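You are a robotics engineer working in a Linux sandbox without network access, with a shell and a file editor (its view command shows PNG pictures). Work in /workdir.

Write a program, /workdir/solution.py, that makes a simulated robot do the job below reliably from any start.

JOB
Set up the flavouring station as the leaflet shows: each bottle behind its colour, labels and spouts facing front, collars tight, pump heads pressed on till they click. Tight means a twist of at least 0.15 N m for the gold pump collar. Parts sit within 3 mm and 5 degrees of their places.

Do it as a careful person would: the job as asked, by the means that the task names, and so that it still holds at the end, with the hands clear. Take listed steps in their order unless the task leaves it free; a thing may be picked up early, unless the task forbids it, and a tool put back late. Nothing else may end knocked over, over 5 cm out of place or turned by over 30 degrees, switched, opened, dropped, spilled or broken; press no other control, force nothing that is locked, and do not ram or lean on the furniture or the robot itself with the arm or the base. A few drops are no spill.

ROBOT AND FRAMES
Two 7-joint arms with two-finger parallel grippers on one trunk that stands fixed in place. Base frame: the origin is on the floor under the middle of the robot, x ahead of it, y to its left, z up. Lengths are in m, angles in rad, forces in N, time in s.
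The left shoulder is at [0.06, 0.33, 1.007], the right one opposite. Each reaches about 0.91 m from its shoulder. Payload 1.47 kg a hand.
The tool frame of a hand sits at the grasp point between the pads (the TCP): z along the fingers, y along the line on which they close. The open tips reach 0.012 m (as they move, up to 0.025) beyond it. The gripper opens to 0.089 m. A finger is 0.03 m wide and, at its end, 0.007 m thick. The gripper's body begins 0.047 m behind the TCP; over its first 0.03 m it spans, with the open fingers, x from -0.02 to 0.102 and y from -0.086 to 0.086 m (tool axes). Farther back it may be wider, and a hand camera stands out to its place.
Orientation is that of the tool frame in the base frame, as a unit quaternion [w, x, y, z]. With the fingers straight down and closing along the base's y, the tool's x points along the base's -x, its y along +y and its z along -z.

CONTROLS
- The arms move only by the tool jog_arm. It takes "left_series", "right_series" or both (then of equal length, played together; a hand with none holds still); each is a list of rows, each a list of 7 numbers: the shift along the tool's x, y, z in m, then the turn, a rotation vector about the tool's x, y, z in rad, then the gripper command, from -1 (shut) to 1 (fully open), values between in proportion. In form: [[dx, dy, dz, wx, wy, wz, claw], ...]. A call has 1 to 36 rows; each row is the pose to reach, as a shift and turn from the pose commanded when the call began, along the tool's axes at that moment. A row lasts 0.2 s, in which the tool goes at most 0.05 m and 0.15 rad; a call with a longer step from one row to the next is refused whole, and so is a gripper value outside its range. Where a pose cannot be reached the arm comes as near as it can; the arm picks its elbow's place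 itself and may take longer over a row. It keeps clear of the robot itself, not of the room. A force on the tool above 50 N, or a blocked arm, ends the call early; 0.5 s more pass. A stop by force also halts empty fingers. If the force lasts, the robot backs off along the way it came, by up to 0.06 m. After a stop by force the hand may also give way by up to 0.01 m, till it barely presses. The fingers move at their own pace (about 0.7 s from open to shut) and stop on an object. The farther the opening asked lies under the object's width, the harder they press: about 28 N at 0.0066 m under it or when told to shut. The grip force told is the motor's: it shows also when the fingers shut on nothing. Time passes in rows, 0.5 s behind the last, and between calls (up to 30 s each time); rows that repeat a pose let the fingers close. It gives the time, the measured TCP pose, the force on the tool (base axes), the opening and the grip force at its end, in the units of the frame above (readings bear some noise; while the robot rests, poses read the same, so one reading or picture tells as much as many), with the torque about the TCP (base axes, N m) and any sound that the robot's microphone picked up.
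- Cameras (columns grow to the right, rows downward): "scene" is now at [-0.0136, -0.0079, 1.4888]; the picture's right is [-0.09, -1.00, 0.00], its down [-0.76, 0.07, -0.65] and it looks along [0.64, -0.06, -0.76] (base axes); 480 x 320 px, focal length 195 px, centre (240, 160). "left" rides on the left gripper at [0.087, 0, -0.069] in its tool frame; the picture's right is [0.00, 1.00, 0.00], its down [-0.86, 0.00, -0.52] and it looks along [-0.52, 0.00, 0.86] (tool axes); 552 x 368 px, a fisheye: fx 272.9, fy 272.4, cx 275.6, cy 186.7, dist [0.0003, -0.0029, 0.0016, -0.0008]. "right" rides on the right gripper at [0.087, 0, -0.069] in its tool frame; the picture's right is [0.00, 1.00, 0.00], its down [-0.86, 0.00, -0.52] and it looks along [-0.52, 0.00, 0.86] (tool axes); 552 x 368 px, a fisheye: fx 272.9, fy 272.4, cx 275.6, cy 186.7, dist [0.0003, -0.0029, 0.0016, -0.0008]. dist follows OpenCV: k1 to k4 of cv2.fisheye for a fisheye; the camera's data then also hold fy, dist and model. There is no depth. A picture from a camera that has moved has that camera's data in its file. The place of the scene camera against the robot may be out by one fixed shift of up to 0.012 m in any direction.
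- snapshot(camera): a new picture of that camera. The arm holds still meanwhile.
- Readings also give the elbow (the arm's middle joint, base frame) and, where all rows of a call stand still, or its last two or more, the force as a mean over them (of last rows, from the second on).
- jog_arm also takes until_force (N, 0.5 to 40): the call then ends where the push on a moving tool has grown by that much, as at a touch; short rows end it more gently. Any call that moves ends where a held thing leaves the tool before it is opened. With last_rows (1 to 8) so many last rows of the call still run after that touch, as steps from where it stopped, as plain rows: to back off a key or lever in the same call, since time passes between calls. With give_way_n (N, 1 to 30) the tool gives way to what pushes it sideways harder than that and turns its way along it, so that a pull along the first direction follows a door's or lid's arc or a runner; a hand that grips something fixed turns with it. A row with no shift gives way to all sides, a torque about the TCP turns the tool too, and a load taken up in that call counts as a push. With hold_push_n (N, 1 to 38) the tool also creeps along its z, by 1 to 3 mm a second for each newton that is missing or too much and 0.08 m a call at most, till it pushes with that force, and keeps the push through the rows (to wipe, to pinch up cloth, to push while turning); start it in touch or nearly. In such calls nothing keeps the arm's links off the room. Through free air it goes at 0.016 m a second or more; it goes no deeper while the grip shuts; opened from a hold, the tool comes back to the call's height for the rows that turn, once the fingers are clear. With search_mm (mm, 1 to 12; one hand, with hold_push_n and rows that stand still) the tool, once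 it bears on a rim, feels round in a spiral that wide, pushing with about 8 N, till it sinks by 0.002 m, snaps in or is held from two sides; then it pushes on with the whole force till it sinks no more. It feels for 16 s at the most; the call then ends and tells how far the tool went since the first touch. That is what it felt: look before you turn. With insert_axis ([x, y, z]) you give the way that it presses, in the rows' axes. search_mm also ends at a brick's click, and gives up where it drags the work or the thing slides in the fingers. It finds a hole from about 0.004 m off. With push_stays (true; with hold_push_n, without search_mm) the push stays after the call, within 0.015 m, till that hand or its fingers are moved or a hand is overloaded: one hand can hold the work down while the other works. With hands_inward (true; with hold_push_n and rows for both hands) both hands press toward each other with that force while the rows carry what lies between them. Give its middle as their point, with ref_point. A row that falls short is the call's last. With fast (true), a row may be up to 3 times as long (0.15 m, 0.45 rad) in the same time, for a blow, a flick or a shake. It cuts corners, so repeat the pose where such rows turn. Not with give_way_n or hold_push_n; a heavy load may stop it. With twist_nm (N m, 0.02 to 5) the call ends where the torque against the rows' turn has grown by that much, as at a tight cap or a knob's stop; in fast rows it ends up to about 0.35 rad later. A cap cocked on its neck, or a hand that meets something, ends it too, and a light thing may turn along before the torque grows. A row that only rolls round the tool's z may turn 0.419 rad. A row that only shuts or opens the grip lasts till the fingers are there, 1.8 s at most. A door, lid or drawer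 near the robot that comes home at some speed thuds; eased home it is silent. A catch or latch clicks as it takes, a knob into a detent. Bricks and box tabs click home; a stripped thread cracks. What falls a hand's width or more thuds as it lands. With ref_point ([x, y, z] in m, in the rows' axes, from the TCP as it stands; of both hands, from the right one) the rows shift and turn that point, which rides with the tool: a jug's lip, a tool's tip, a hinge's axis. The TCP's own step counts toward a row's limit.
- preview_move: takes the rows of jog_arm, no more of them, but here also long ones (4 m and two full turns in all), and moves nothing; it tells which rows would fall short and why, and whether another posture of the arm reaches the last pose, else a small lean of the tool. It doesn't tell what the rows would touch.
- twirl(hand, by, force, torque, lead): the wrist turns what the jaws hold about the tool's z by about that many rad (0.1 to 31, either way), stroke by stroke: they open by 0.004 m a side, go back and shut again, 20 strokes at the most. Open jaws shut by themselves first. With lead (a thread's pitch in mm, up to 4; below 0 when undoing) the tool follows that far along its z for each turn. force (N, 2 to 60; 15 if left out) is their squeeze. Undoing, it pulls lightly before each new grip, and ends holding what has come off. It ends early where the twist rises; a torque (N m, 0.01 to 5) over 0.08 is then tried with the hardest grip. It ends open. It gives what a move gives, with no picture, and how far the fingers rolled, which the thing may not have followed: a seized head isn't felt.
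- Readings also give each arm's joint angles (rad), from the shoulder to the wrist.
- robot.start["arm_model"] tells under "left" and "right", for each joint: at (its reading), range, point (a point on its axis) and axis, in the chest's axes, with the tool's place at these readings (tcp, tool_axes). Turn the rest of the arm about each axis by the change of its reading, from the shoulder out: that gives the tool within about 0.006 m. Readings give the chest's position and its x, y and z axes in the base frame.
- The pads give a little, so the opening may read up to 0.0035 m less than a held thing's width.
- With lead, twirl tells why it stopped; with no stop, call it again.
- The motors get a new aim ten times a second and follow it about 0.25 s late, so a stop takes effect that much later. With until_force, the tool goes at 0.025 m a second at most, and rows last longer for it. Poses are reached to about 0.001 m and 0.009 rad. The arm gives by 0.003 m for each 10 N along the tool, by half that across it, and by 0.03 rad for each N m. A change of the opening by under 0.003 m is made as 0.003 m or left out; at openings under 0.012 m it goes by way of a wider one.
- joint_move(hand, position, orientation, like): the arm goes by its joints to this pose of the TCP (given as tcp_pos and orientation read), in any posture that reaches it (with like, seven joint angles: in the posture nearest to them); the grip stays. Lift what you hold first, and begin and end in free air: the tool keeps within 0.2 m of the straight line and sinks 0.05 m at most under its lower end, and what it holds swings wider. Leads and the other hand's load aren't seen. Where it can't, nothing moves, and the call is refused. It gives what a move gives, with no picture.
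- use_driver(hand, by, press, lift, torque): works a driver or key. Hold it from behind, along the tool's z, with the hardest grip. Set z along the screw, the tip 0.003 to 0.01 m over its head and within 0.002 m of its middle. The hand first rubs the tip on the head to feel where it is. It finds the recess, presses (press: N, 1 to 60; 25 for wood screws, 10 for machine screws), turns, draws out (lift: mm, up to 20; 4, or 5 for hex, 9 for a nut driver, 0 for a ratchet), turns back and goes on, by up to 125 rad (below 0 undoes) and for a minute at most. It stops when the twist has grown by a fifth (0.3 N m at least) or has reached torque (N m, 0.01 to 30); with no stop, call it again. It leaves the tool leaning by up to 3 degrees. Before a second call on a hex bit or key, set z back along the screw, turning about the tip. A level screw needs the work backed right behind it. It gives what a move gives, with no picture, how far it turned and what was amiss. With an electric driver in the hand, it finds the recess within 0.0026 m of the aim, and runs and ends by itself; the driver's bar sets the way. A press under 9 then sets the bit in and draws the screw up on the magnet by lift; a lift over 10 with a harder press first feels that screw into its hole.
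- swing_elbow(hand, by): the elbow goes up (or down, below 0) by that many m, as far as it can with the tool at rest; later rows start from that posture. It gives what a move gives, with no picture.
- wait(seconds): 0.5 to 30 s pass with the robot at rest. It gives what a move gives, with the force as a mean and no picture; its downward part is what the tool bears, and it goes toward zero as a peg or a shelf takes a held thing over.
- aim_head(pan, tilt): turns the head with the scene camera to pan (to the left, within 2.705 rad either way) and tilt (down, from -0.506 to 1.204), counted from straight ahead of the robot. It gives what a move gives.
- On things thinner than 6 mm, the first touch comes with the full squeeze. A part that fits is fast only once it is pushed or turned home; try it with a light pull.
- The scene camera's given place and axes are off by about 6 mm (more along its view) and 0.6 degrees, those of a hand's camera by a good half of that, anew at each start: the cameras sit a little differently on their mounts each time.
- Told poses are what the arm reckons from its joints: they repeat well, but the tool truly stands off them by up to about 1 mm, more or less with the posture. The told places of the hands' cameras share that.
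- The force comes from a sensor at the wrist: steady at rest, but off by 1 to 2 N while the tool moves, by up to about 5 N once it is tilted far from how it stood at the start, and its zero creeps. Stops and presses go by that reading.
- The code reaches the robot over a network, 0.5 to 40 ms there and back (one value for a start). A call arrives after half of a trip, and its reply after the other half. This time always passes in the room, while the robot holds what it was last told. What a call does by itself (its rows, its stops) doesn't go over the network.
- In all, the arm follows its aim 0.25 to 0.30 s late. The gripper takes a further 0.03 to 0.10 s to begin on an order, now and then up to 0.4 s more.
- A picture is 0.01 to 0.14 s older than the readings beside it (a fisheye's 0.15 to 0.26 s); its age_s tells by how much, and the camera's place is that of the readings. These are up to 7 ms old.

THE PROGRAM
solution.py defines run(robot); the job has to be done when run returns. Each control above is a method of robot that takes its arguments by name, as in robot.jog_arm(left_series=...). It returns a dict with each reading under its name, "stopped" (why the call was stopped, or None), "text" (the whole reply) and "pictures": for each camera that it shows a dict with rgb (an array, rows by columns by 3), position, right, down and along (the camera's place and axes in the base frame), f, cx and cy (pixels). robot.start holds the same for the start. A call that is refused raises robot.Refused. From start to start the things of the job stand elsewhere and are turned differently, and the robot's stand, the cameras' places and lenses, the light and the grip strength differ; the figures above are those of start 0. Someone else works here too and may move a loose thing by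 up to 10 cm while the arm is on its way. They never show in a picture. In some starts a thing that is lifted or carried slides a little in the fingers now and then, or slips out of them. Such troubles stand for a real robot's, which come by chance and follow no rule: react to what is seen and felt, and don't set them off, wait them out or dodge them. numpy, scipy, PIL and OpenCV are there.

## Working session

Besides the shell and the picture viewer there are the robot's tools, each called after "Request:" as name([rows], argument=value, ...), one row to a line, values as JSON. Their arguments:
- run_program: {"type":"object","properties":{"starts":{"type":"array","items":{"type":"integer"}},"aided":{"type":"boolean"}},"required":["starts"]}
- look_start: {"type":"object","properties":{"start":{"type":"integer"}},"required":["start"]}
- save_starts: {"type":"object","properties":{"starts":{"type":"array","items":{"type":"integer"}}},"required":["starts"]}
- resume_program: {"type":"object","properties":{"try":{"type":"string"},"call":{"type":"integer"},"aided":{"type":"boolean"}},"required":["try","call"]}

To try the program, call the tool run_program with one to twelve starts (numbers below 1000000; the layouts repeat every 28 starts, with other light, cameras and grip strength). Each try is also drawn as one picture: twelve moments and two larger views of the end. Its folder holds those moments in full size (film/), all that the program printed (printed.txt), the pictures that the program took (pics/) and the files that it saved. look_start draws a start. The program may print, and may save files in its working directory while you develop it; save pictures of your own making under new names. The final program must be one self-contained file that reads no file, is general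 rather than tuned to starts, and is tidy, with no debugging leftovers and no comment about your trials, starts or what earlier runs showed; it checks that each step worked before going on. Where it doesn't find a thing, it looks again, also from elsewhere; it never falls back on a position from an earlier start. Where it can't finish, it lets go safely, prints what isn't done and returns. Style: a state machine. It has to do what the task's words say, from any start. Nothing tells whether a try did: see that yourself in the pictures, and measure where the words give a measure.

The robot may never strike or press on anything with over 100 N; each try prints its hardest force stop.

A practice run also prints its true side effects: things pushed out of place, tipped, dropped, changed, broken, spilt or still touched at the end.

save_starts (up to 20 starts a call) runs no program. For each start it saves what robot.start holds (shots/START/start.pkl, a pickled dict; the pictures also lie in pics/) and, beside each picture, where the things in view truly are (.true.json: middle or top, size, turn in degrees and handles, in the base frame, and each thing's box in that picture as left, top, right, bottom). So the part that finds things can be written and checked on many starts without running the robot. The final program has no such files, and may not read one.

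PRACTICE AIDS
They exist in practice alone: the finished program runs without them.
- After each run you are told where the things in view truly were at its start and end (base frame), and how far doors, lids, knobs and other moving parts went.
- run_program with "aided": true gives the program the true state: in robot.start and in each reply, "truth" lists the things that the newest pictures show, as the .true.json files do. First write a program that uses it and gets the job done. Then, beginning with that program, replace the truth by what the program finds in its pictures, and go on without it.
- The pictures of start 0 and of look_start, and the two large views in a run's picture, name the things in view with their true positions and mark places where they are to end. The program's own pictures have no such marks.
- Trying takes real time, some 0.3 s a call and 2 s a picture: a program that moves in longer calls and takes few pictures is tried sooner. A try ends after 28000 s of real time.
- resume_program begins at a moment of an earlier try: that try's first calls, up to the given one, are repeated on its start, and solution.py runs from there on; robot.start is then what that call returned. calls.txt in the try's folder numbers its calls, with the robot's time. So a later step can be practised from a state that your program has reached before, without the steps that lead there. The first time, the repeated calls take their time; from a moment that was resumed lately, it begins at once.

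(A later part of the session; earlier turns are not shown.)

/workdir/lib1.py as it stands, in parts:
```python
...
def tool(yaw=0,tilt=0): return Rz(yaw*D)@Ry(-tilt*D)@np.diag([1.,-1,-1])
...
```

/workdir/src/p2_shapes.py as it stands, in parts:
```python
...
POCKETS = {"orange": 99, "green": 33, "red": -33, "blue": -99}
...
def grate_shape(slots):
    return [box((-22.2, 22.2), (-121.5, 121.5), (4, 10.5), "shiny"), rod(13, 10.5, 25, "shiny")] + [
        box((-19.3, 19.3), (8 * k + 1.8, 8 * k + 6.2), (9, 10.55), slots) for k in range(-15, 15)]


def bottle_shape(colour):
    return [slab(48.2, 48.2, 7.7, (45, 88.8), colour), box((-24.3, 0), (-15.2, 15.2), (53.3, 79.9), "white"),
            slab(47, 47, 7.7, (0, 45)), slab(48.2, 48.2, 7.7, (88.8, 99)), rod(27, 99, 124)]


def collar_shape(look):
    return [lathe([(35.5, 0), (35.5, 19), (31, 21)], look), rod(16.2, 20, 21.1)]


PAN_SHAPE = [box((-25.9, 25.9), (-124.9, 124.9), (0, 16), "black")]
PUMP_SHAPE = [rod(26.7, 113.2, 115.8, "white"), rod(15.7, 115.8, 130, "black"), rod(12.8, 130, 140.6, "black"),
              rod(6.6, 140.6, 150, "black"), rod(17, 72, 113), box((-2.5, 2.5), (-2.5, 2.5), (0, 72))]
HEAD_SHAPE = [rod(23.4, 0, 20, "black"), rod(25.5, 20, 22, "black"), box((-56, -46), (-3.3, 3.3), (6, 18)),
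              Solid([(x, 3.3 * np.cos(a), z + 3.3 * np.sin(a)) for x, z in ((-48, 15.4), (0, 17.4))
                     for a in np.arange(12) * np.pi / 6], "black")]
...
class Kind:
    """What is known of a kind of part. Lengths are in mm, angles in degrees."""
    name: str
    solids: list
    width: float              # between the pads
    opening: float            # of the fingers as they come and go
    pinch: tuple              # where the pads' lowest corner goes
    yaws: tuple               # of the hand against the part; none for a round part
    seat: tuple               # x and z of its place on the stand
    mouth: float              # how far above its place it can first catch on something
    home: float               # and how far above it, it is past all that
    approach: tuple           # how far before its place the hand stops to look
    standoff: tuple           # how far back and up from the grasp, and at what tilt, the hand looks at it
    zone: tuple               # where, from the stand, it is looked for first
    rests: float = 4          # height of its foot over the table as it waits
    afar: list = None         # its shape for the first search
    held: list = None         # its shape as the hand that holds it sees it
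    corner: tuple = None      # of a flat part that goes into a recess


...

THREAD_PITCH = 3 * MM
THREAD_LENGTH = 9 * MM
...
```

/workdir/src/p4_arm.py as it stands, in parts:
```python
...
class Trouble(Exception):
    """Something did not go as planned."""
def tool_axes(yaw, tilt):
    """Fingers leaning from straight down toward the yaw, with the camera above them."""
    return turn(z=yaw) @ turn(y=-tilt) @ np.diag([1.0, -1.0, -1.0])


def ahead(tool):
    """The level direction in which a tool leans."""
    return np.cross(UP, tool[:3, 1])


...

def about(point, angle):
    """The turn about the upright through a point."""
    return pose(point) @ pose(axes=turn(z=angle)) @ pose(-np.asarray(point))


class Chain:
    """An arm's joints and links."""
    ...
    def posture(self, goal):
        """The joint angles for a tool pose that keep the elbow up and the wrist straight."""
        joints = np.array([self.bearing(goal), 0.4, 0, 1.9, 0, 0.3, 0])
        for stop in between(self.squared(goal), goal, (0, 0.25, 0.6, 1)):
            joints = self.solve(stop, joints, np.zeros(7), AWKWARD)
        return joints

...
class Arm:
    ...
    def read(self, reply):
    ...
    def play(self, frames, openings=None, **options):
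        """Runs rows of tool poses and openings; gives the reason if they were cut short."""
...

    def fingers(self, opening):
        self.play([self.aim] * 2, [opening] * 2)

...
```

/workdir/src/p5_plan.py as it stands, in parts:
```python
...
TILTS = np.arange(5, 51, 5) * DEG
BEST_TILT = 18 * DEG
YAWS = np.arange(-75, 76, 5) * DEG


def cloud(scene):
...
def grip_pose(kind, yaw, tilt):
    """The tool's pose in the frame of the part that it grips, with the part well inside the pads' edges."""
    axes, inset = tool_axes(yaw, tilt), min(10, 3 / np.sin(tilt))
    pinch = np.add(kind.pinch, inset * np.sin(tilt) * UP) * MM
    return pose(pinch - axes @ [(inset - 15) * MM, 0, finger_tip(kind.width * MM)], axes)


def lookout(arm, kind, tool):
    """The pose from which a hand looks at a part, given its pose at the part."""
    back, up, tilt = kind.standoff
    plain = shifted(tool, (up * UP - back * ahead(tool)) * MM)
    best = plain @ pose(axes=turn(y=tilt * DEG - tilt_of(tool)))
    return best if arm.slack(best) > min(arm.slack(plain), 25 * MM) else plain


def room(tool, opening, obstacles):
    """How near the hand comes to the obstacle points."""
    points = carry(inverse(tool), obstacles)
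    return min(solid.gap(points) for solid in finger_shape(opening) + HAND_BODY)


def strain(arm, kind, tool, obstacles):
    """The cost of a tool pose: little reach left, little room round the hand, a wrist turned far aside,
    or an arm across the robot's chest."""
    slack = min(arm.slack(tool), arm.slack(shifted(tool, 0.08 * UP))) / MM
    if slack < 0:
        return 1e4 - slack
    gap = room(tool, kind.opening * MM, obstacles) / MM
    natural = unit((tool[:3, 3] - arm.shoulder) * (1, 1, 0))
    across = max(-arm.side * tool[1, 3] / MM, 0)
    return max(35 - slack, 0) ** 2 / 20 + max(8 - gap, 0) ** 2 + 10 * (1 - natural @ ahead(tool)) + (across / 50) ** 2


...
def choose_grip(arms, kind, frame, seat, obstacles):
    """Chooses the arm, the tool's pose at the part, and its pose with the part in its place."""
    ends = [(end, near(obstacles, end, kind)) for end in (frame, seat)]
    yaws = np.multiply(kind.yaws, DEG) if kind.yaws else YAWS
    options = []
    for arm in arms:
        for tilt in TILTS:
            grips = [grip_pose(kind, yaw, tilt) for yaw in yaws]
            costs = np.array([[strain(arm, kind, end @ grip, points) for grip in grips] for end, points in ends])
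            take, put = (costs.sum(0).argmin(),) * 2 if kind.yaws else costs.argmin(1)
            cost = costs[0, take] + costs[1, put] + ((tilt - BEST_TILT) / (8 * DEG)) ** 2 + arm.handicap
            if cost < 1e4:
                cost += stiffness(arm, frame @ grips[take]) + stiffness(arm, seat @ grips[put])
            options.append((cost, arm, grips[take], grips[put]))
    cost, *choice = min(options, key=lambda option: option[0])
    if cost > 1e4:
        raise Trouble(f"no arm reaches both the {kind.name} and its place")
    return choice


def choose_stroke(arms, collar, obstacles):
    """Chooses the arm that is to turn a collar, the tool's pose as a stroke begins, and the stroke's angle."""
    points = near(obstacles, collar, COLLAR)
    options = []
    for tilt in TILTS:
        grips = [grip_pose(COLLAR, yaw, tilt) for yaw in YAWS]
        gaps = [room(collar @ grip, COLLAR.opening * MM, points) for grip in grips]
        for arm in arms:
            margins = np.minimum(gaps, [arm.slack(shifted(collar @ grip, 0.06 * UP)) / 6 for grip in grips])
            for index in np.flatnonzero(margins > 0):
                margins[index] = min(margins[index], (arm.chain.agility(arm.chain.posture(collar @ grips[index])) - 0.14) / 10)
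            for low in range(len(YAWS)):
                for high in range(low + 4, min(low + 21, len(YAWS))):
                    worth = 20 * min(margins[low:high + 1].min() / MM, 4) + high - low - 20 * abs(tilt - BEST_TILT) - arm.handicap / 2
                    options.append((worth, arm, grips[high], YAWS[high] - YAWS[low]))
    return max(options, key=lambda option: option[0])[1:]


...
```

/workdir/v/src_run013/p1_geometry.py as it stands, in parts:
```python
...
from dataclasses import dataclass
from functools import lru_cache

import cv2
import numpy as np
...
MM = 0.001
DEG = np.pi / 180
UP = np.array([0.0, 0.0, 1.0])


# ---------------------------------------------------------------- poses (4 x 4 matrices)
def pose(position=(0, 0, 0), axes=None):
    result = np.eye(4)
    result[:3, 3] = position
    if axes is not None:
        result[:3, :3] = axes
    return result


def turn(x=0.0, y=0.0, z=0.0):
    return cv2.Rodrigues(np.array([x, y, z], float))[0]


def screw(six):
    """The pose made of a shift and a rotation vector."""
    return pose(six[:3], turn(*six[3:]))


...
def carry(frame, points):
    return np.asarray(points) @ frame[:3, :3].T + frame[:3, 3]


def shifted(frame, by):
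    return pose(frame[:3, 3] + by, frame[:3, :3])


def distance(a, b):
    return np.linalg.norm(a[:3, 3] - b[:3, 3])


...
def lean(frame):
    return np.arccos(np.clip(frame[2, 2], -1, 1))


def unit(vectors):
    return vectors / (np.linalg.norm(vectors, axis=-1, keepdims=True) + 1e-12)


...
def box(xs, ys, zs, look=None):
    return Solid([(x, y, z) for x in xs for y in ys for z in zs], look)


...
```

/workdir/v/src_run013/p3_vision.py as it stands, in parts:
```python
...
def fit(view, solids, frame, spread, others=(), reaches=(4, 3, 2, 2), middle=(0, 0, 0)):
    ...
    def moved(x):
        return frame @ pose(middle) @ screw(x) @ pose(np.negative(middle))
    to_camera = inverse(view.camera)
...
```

```bash
cd /workdir && cp -r src v/src_run015 && python3 - <<'E'
import re
def sub(path, old, new, count=1):
    s=open(path).read()
    assert old in s, (path, old)
    open(path,'w').write(s.replace(old,new,count))
p='src/p2_shapes.py'
sub(p,'''PAN_SHAPE = [box((-25.9, 25.9), (-124.9, 124.9), (0, 16), "black")]
''','''PAN_SHAPE = [box((-25.9, 25.9), (-124.9, 124.9), (0, 16), "black")]
HOLLOW_PAN = [box((-25.9, 25.9), (-124.9, 124.9), (0, 3), "black")]
HOLLOW_PAN += [box((23 * side, 25.9 * side), (-124.9, 124.9), (0, 16), "black") for side in (-1, 1)]
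HOLLOW_PAN += [box((-25.9, 25.9), (122 * side, 124.9 * side), (0, 16), "black") for side in (-1, 1)]
''')
s=open(p).read()
a=s.index('    rests: float = 4'); b=s.index('THREAD_PITCH')
s=s[:a]+'''    slides: tuple = None      # how far it may shift along and turn about its own axes in the fingers, if that can be seen
    leans: tuple = (0,)       # by which the hand may lean toward the robot as it takes the part
    lift: tuple = (0, 0, 25)  # the way out of its tray or rack
    rests: float = 4          # height of its foot over the table as it waits
    afar: list = None         # its shape for the first search
    held: list = None         # its shape as the hand that holds it sees it
    corner: tuple = None      # of a flat part that goes into a recess


PAN = Kind("drip pan", PAN_SHAPE, 3, 18, (-24.5, 0, 8), (-90, 90), (-32.3, 12), 7, 1.8, (75,), (60, 130, 20), (-110, -300),
           slides=(0.05, 0.5, 2, 2, 0.2, 0.1), leans=(0, 8, 16), lift=(-15, 0, 25), corner=(25.9, 124.9, 0))
GRATE = Kind("grate", grate_shape("black"), 14, 34, (0, 0, 14), tuple(range(-45, 46, 5)), (-32.3, 16), 8, 1.8, (62,),
             (50, 75, 20), (-200, -270), slides=(1, 1, 1.5, 1, 3, 2), rests=11, held=grate_shape(None),
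             afar=[box((-22, 22), (-121, 121), (4, 10.5), "ribbed")], corner=(22.2, 121.5, 4))
BOTTLES = {colour: Kind(f"{colour} bottle", bottle_shape(colour), 48, 57, (0, 0, 76), (0,), (38, 12), 34, 12, (60,),
                        (120, 65, 35), (-60, 300), slides=(1.5, 0.3, 3, 0.2, 2.5, 0.2)) for colour in POCKETS}
PUMP = Kind("pump", PUMP_SHAPE, 16, 40, (0, 0, 118.5), (), (38, 24), 112, 10, (60,), (45, 50, 25), (-30, -300),
            lift=(0, 0, 60))
COLLAR = Kind("collar", collar_shape("gold"), 35, 48, (0, 0, 8.5), (), (38, 131), 43, 6, (100, 40), (45, 50, 20),
              (-140, 300), slides=(1.5, 1.5, 3, 1.5, 1.5, 0.01))
HEAD = Kind("head", HEAD_SHAPE, 24, 38, (0, 0, 4), tuple(range(-15, 16, 5)), (38, 171), 3, 2.7, (100, 40), (60, 50, 20),
            (-170, 300), slides=(1.5, 1.5, 3, 1.5, 1.5, 3))

'''+s[b:]
open(p,'w').write(s)

p='src/p1_geometry.py'
sub(p,'''def distance(a, b):''','''def pivot(point, axes):
    """A turn about a point."""
    return pose(point, axes) @ pose(np.negative(point))


def distance(a, b):''')
p='src/p4_arm.py'
sub(p,'''def about(point, angle):
    """The turn about the upright through a point."""
    return pose(point) @ pose(axes=turn(z=angle)) @ pose(-np.asarray(point))


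''','')
sub(p,'''    def fingers(self, opening):''','''    def nudge(self, way, force=1.3):
        """Shifts the tool along a way in tiny steps, resting after each, till it bears lightly on something.
        Gives the part of the way that it went."""
        start = self.aim
        self.play([start] * 3)
        idle = self.force
        for share in np.linspace(0, 1, int(np.linalg.norm(way) / (0.7 * MM)) + 2)[1:]:
            self.play([shifted(start, share * way)] * 4)
            if (idle - self.force) @ unit(way) > force:
                break
        return share

    def fingers(self, opening):''')

p='src/p5_plan.py'
s=open(p).read()
a=s.index('def lookout'); b=s.index('def room')
s=s[:a]+'''def pinch_point(kind, frame):
    return carry(frame, np.multiply(kind.pinch, MM))


def lookout(arm, kind, frame, direction):
    """The pose from which a hand looks at a part along a level direction, as steeply as suits the arm."""
    back, up, tilt = kind.standoff
    point, yaw = pinch_point(kind, frame), np.arctan2(direction[1], direction[0])
    plain = shifted(pose(point, tool_axes(yaw, tilt * DEG)), (up * UP - back * turn(z=yaw)[:, 0]) * MM) @ pose((0, 0, -0.02))
    options = [(swing, pivot(point, turn(*plain[:3, 1] * swing * DEG)) @ plain) for swing in (0, 7, 14, 21, -7, -14, -21)]
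    return min(options, key=lambda option: (option[0] / 7) ** 2 + stretch(arm, option[1]) + folding(arm, option[1]))[1]


'''+s[b:]
a=s.index('def strain'); b=s.index('def choose_stroke')
s=s[:a]+'''def stretch(arm, tool):
    """The cost of a tool pose that leaves little reach."""
    slack = arm.slack(tool) / MM
    return max(35 - slack, 0) ** 2 / 20 + IMPOSSIBLE * (slack < 6)


def folding(arm, tool):
    """The cost of a tool pose at which the elbow is folded far."""
    return (max(arm.chain.posture(tool)[3] - 2.65, 0) * 25) ** 2


def stiffness(arm, tool):
    """The cost of a tool pose, and of the last of the way down to it, at which the joints move the tool badly."""
    agility = min(arm.chain.agility(arm.chain.posture(shifted(tool, height * UP))) for height in (0, 0.05))
    return (max(0.16 - agility, 0) * 40) ** 2 + folding(arm, tool)


def strain(arm, kind, tool, obstacles):
    """The cost of a tool pose: little reach left, little room round the hand, a wrist turned far aside,
    or an arm across the robot's chest."""
    cost = max(stretch(arm, tool), stretch(arm, shifted(tool, 0.08 * UP)))
    if cost > IMPOSSIBLE:
        return cost
    gap = room(tool, kind.opening * MM, obstacles) / MM
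    natural = unit((tool[:3, 3] - arm.shoulder) * (1, 1, 0))
    across = max(-arm.side * tool[1, 3] / MM, 0)
    return cost + max(8 - gap, 0) ** 2 + IMPOSSIBLE * (gap < -4) + 10 * (1 - natural @ ahead(tool)) + (across / 50) ** 2


def near(obstacles, frame, kind):
    """Those obstacle points that a hand could meet on its way down to a part."""
    point = pinch_point(kind, frame)
    points = obstacles[np.linalg.norm(obstacles - point, axis=1) < 0.24]
    points = np.vstack([points - drop * UP for drop in (0, 0.02, 0.04)])
    return np.vstack([points[points[:, 2] > point[2] + 2 * MM], point - UP])


def choose_grip(arms, kind, frame, seat, obstacles):
    """Chooses the arm, the tool's pose at the part, and its pose with the part in its place."""
    round_part, round_seat = near(obstacles, frame, kind), near(obstacles, seat, kind)
    leans = [pivot(np.multiply(kind.pinch, MM), turn(y=-angle * DEG)) for angle in kind.leans]
    options = []
    for arm in arms:
        for tilt in TILTS:
            grips = [grip_pose(kind, yaw, tilt) for yaw in (np.multiply(kind.yaws, DEG) if kind.yaws else YAWS)]
            takes = [min(((strain(arm, kind, frame @ leaning @ grip, round_part) + 10 * lean(leaning), leaning @ grip)
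                          for leaning in leans), key=first) for grip in grips]
            puts = [(strain(arm, kind, seat @ grip, round_seat), grip) for grip in grips]
            if kind.yaws:
                take, put = min(zip(takes, puts), key=lambda pair: pair[0][0] + pair[1][0])
            else:
                take, put = min(takes, key=first), min(puts, key=first)
            cost = take[0] + put[0] + ((tilt - BEST_TILT) / (8 * DEG)) ** 2 + arm.handicap
            if cost < IMPOSSIBLE:
                options.append((cost + stiffness(arm, frame @ take[1]) + stiffness(arm, seat @ put[1]), arm, take[1], put[1]))
    if not options:
        raise Trouble(f"no hand gets at both the {kind.name} and its place")
    return min(options, key=first)[1:]


'''+s[b:]
s=s.replace('YAWS = np.arange(-75, 76, 5) * DEG\n','YAWS = np.arange(-75, 76, 5) * DEG\nIMPOSSIBLE = 1e4\n')
s=s.replace('key=lambda option: option[0])','key=first)')
open(p,'w').write(s)
p='src/p1_geometry.py'
sub(p,'from functools import lru_cache\n','from functools import lru_cache\nfrom operator import itemgetter\n')
sub(p,'UP = np.array([0.0, 0.0, 1.0])\n','UP = np.array([0.0, 0.0, 1.0])\nfirst = itemgetter(0)\n')
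sub('src/p3_vision.py','''        return frame @ pose(middle) @ screw(x) @ pose(np.negative(middle))''','''        return frame @ pose(x[:3]) @ pivot(middle, turn(*x[3:]))''')
E
grep -n "first" src/*.py | grep -v '"""\|#' | cut -c1-150
```

```text
src/p1_geometry.py:15:first = itemgetter(0)
src/p4_arm.py:99:        first = self.hops(start, middle, splits - 1)
src/p4_arm.py:100:        second = first and self.hops(middle, goal, splits - 1)
src/p4_arm.py:101:        return second and first + second
src/p4_arm.py:168:        for first in range(0, len(frames), MOST_ROWS):
src/p4_arm.py:169:            chunk = list(zip(frames, openings))[first:first + MOST_ROWS]
src/p5_plan.py:87:                          for leaning in leans), key=first) for grip in grips]
src/p5_plan.py:92:                take, put = min(takes, key=first), min(puts, key=first)
src/p5_plan.py:98:    return min(options, key=first)[1:]
src/p5_plan.py:116:    return max(options, key=first)[1:]
src/p5_plan.py:141:    stops = [start] + min(options, key=first)[1] + [goal]
src/p6_job.py:223:            def stand(x, seen=seen, first=16 + 3 * number):
src/p6_job.py:224:                return seen(x) @ shifted(self.stand @ screw([*x[12:15], 0, 0, x[15]]), x[first:first + 3])
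src/p6_job.py:389:        axis, first = collar.frame[:3, 3], collar.turned
src/p6_job.py:390:        while collar.turned < first + 4.5 * 2 * np.pi:
```

```bash
cd /workdir && wc -l src/* && cat src/p1_geometry.py src/p2_shapes.py
```

```text
  132 src/p1_geometry.py
   97 src/p2_shapes.py
  244 src/p3_vision.py
  254 src/p4_arm.py
  142 src/p5_plan.py
  492 src/p6_job.py
 1361 total
"""Sets up the flavouring station: pan, grate, bottles, pumps, collars and heads, in the leaflet's order."""
from copy import copy
from dataclasses import dataclass
from functools import lru_cache
from operator import itemgetter

import cv2
import numpy as np
from scipy.spatial import ConvexHull
from scipy.spatial.transform import Rotation

MM = 0.001
DEG = np.pi / 180
UP = np.array([0.0, 0.0, 1.0])
first = itemgetter(0)


# ---------------------------------------------------------------- poses (4 x 4 matrices)

def pose(position=(0, 0, 0), axes=None):
    result = np.eye(4)
    result[:3, 3] = position
    if axes is not None:
        result[:3, :3] = axes
    return result


def turn(x=0.0, y=0.0, z=0.0):
    return cv2.Rodrigues(np.array([x, y, z], float))[0]


def screw(six):
    """The pose made of a shift and a rotation vector."""
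    return pose(six[:3], turn(*six[3:]))


def unscrew(frame):
    return np.r_[frame[:3, 3], Rotation.from_matrix(frame[:3, :3]).as_rotvec()]


def inverse(frame):
    return pose(-frame[:3, :3].T @ frame[:3, 3], frame[:3, :3].T)


def carry(frame, points):
    return np.asarray(points) @ frame[:3, :3].T + frame[:3, 3]


def shifted(frame, by):
    return pose(frame[:3, 3] + by, frame[:3, :3])


def pivot(point, axes):
    """A turn about a point."""
    return pose(point, axes) @ pose(np.negative(point))


def distance(a, b):
    return np.linalg.norm(a[:3, 3] - b[:3, 3])


def heading(frame):
    return np.arctan2(frame[1, 0] - frame[0, 1], frame[0, 0] + frame[1, 1])


def lean(frame):
    return np.arccos(np.clip(frame[2, 2], -1, 1))


def unit(vectors):
    return vectors / (np.linalg.norm(vectors, axis=-1, keepdims=True) + 1e-12)


# ---------------------------------------------------------------- shapes (given in mm)

class Solid:
    """A convex piece of a thing. Its look names the colour that tells it from its surroundings."""

    def __init__(self, corners, look=None):
        corners = np.array(corners, float) * MM
        hull = ConvexHull(corners)
        self.look = look
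        self.planes = np.unique(hull.equations.round(7), axis=0)
        self.centre = (corners.min(0) + corners.max(0)) / 2
        self.radius = np.linalg.norm(corners - self.centre, axis=1).max()
        rows = []
        for face, others in enumerate(hull.neighbors):
            for corner, other in enumerate(others):
                normals = hull.equations[[face, other], :3]
                if face < other and normals[0] @ normals[1] < 0.9999:
                    a, b = corners[np.delete(hull.simplices[face], corner)]
                    count = max(1, round(np.linalg.norm(b - a) / (2.5 * MM)))
                    rows += [(a + (b - a) * (k + 0.5) / count, unit(b - a), *normals) for k in range(count)]
        self.marks = np.array(rows).transpose(1, 0, 2)
        self.points = self.marks[0]

    def entry(self, eye, rays):
        """How far each ray runs before it enters the solid."""
        depth = np.full(len(rays), np.inf)
        offset = self.centre - eye
        near = offset @ offset - (rays @ offset) ** 2 < self.radius ** 2
        slope = rays[near] @ self.planes[:, :3].T
        reach = -(self.planes[:, :3] @ eye + self.planes[:, 3]) / np.where(slope == 0, 1e-12, slope)
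        enter = np.where(slope < 0, reach, -np.inf).max(1)
        leave = np.where(slope >= 0, reach, np.inf).min(1)
        depth[near] = np.where((enter < leave) & (enter > 0), enter, np.inf)
        return depth

    def gap(self, points):
        """A lower bound of the distance of the nearest point."""
        return (points @ self.planes[:, :3].T + self.planes[:, 3]).max(1).min()


def box(xs, ys, zs, look=None):
    return Solid([(x, y, z) for x in xs for y in ys for z in zs], look)


def lathe(rings, look=None, sides=32):
    """A round solid from (diameter, height) pairs."""
    angles = np.arange(sides) * 2 * np.pi / sides
    return Solid([(d / 2 * np.cos(a), d / 2 * np.sin(a), z) for d, z in rings for a in angles], look)


def rod(diameter, low, high, look=None):
    return lathe([(diameter, low), (diameter, high)], look)


def slab(length, width, radius, zs, look=None):
    """A block with rounded upright edges."""
    angles = np.linspace(0, np.pi / 2, 4)
    return Solid([(sx * (length / 2 - radius + radius * np.cos(a)), sy * (width / 2 - radius + radius * np.sin(a)), z)
                  for a in angles for sx in (-1, 1) for sy in (-1, 1) for z in zs], look)


# Every thing has its origin under its middle, z up and, once it is in its place, x pointing away from the robot.
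POCKETS = {"orange": 99, "green": 33, "red": -33, "blue": -99}

STAND = [box((-72, 72), (-138, 138), (0, 19), "wood"), box((2.3, 71.7), (-138, 138), (19, 46), "wood")]
STAND += [box((2.1, 10.9), (y - 17, y + 17), (31, 46.2), colour) for colour, y in POCKETS.items()]


def grate_shape(slots):
    return [box((-22.2, 22.2), (-121.5, 121.5), (4, 10.5), "shiny"), rod(13, 10.5, 25, "shiny")] + [
        box((-19.3, 19.3), (8 * k + 1.8, 8 * k + 6.2), (9, 10.55), slots) for k in range(-15, 15)]


def bottle_shape(colour):
    return [slab(48.2, 48.2, 7.7, (45, 88.8), colour), box((-24.3, 0), (-15.2, 15.2), (53.3, 79.9), "white"),
            slab(47, 47, 7.7, (0, 45)), slab(48.2, 48.2, 7.7, (88.8, 99)), rod(27, 99, 124)]


def collar_shape(look):
    return [lathe([(35.5, 0), (35.5, 19), (31, 21)], look), rod(16.2, 20, 21.1)]


PAN_SHAPE = [box((-25.9, 25.9), (-124.9, 124.9), (0, 16), "black")]
HOLLOW_PAN = [box((-25.9, 25.9), (-124.9, 124.9), (0, 3), "black")]
HOLLOW_PAN += [box((23 * side, 25.9 * side), (-124.9, 124.9), (0, 16), "black") for side in (-1, 1)]
HOLLOW_PAN += [box((-25.9, 25.9), (122 * side, 124.9 * side), (0, 16), "black") for side in (-1, 1)]
PUMP_SHAPE = [rod(26.7, 113.2, 115.8, "white"), rod(15.7, 115.8, 130, "black"), rod(12.8, 130, 140.6, "black"),
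              rod(6.6, 140.6, 150, "black"), rod(17, 72, 113), box((-2.5, 2.5), (-2.5, 2.5), (0, 72))]
HEAD_SHAPE = [rod(23.4, 0, 20, "black"), rod(25.5, 20, 22, "black"), box((-56, -46), (-3.3, 3.3), (6, 18)),
              Solid([(x, 3.3 * np.cos(a), z + 3.3 * np.sin(a)) for x, z in ((-48, 15.4), (0, 17.4))
                     for a in np.arange(12) * np.pi / 6], "black")]


@dataclass(eq=False)
class Kind:
    """What is known of a kind of part. Lengths are in mm, angles in degrees."""
    name: str
    solids: list
    width: float              # between the pads
    opening: float            # of the fingers as they come and go
    pinch: tuple              # where the pads' lowest corner goes
    yaws: tuple               # of the hand against the part; none for a round part
    seat: tuple               # x and z of its place on the stand
    mouth: float              # how far above its place it can first catch on something
    home: float               # and how far above it, it is past all that
    approach: tuple           # how far before its place the hand stops to look
    standoff: tuple           # how far back and up from the grasp, and at what tilt, the hand looks at it
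    zone: tuple               # where, from the stand, it is looked for first
    slides: tuple = None      # how far it may shift along and turn about its own axes in the fingers, if that can be seen
    leans: tuple = (0,)       # by which the hand may lean toward the robot as it takes the part
    lift: tuple = (0, 0, 25)  # the way out of its tray or rack
    rests: float = 4          # height of its foot over the table as it waits
    afar: list = None         # its shape for the first search
    held: list = None         # its shape as the hand that holds it sees it
    corner: tuple = None      # of a flat part that goes into a recess


PAN = Kind("drip pan", PAN_SHAPE, 3, 18, (-24.5, 0, 8), (-90, 90), (-32.3, 12), 7, 1.8, (75,), (60, 130, 20), (-110, -300),
           slides=(0.05, 0.5, 2, 2, 0.2, 0.1), leans=(0, 8, 16), lift=(-15, 0, 25), corner=(25.9, 124.9, 0))
GRATE = Kind("grate", grate_shape("black"), 14, 34, (0, 0, 14), tuple(range(-45, 46, 5)), (-32.3, 16), 8, 1.8, (62,),
             (50, 75, 20), (-200, -270), slides=(1, 1, 1.5, 1, 3, 2), rests=11, held=grate_shape(None),
             afar=[box((-22, 22), (-121, 121), (4, 10.5), "ribbed")], corner=(22.2, 121.5, 4))
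BOTTLES = {colour: Kind(f"{colour} bottle", bottle_shape(colour), 48, 57, (0, 0, 76), (0,), (38, 12), 34, 12, (60,),
                        (120, 65, 35), (-60, 300), slides=(1.5, 0.3, 3, 0.2, 2.5, 0.2)) for colour in POCKETS}
PUMP = Kind("pump", PUMP_SHAPE, 16, 40, (0, 0, 118.5), (), (38, 24), 112, 10, (60,), (45, 50, 25), (-30, -300),
            lift=(0, 0, 60))
COLLAR = Kind("collar", collar_shape("gold"), 35, 48, (0, 0, 8.5), (), (38, 131), 43, 6, (100, 40), (45, 50, 20),
              (-140, 300), slides=(1.5, 1.5, 3, 1.5, 1.5, 0.01))
HEAD = Kind("head", HEAD_SHAPE, 24, 38, (0, 0, 4), tuple(range(-15, 16, 5)), (38, 171), 3, 2.7, (100, 40), (60, 50, 20),
            (-170, 300), slides=(1.5, 1.5, 3, 1.5, 1.5, 3))

THREAD_PITCH = 3 * MM
THREAD_LENGTH = 9 * MM
HEAD_TRAVEL = 8 * MM


def finger_tip(opening):
    """How far the finger tips stand out beyond the TCP."""
    return np.sqrt(0.055 ** 2 - (opening / 2 - 0.0089) ** 2) - 0.03004


@lru_cache(None)
def finger_shape(opening):
    """The fingers and their links in the tool frame."""
    inner, tip = opening / 2 / MM, finger_tip(opening) / MM
    solids = []
    for side in (-1, 1):
        def piece(half, outline, look=None):
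            return Solid([(x, side * (inner + y), tip + z) for x in (-half, half) for y, z in outline], look)
        solids += [piece(13.8, [(-0.2, -3.2), (1.8, -3.2), (1.8, -38.8), (-0.2, -38.8)], "black"),
                   piece(14.5, [(1.8, -2.1), (7.9, -2.1), (9.4, -40.8), (1.8, -40.8)], "black"),
                   piece(19, [(3, -41), (16, -40), (19, -48), (33, -57), (35, -66), (3, -66)])]
    return solids


HAND_BODY = [box((-20, 102), (-45, 45), (-80, -47)), box((-38, 38), (-55, 55), (-170, -75))]
```

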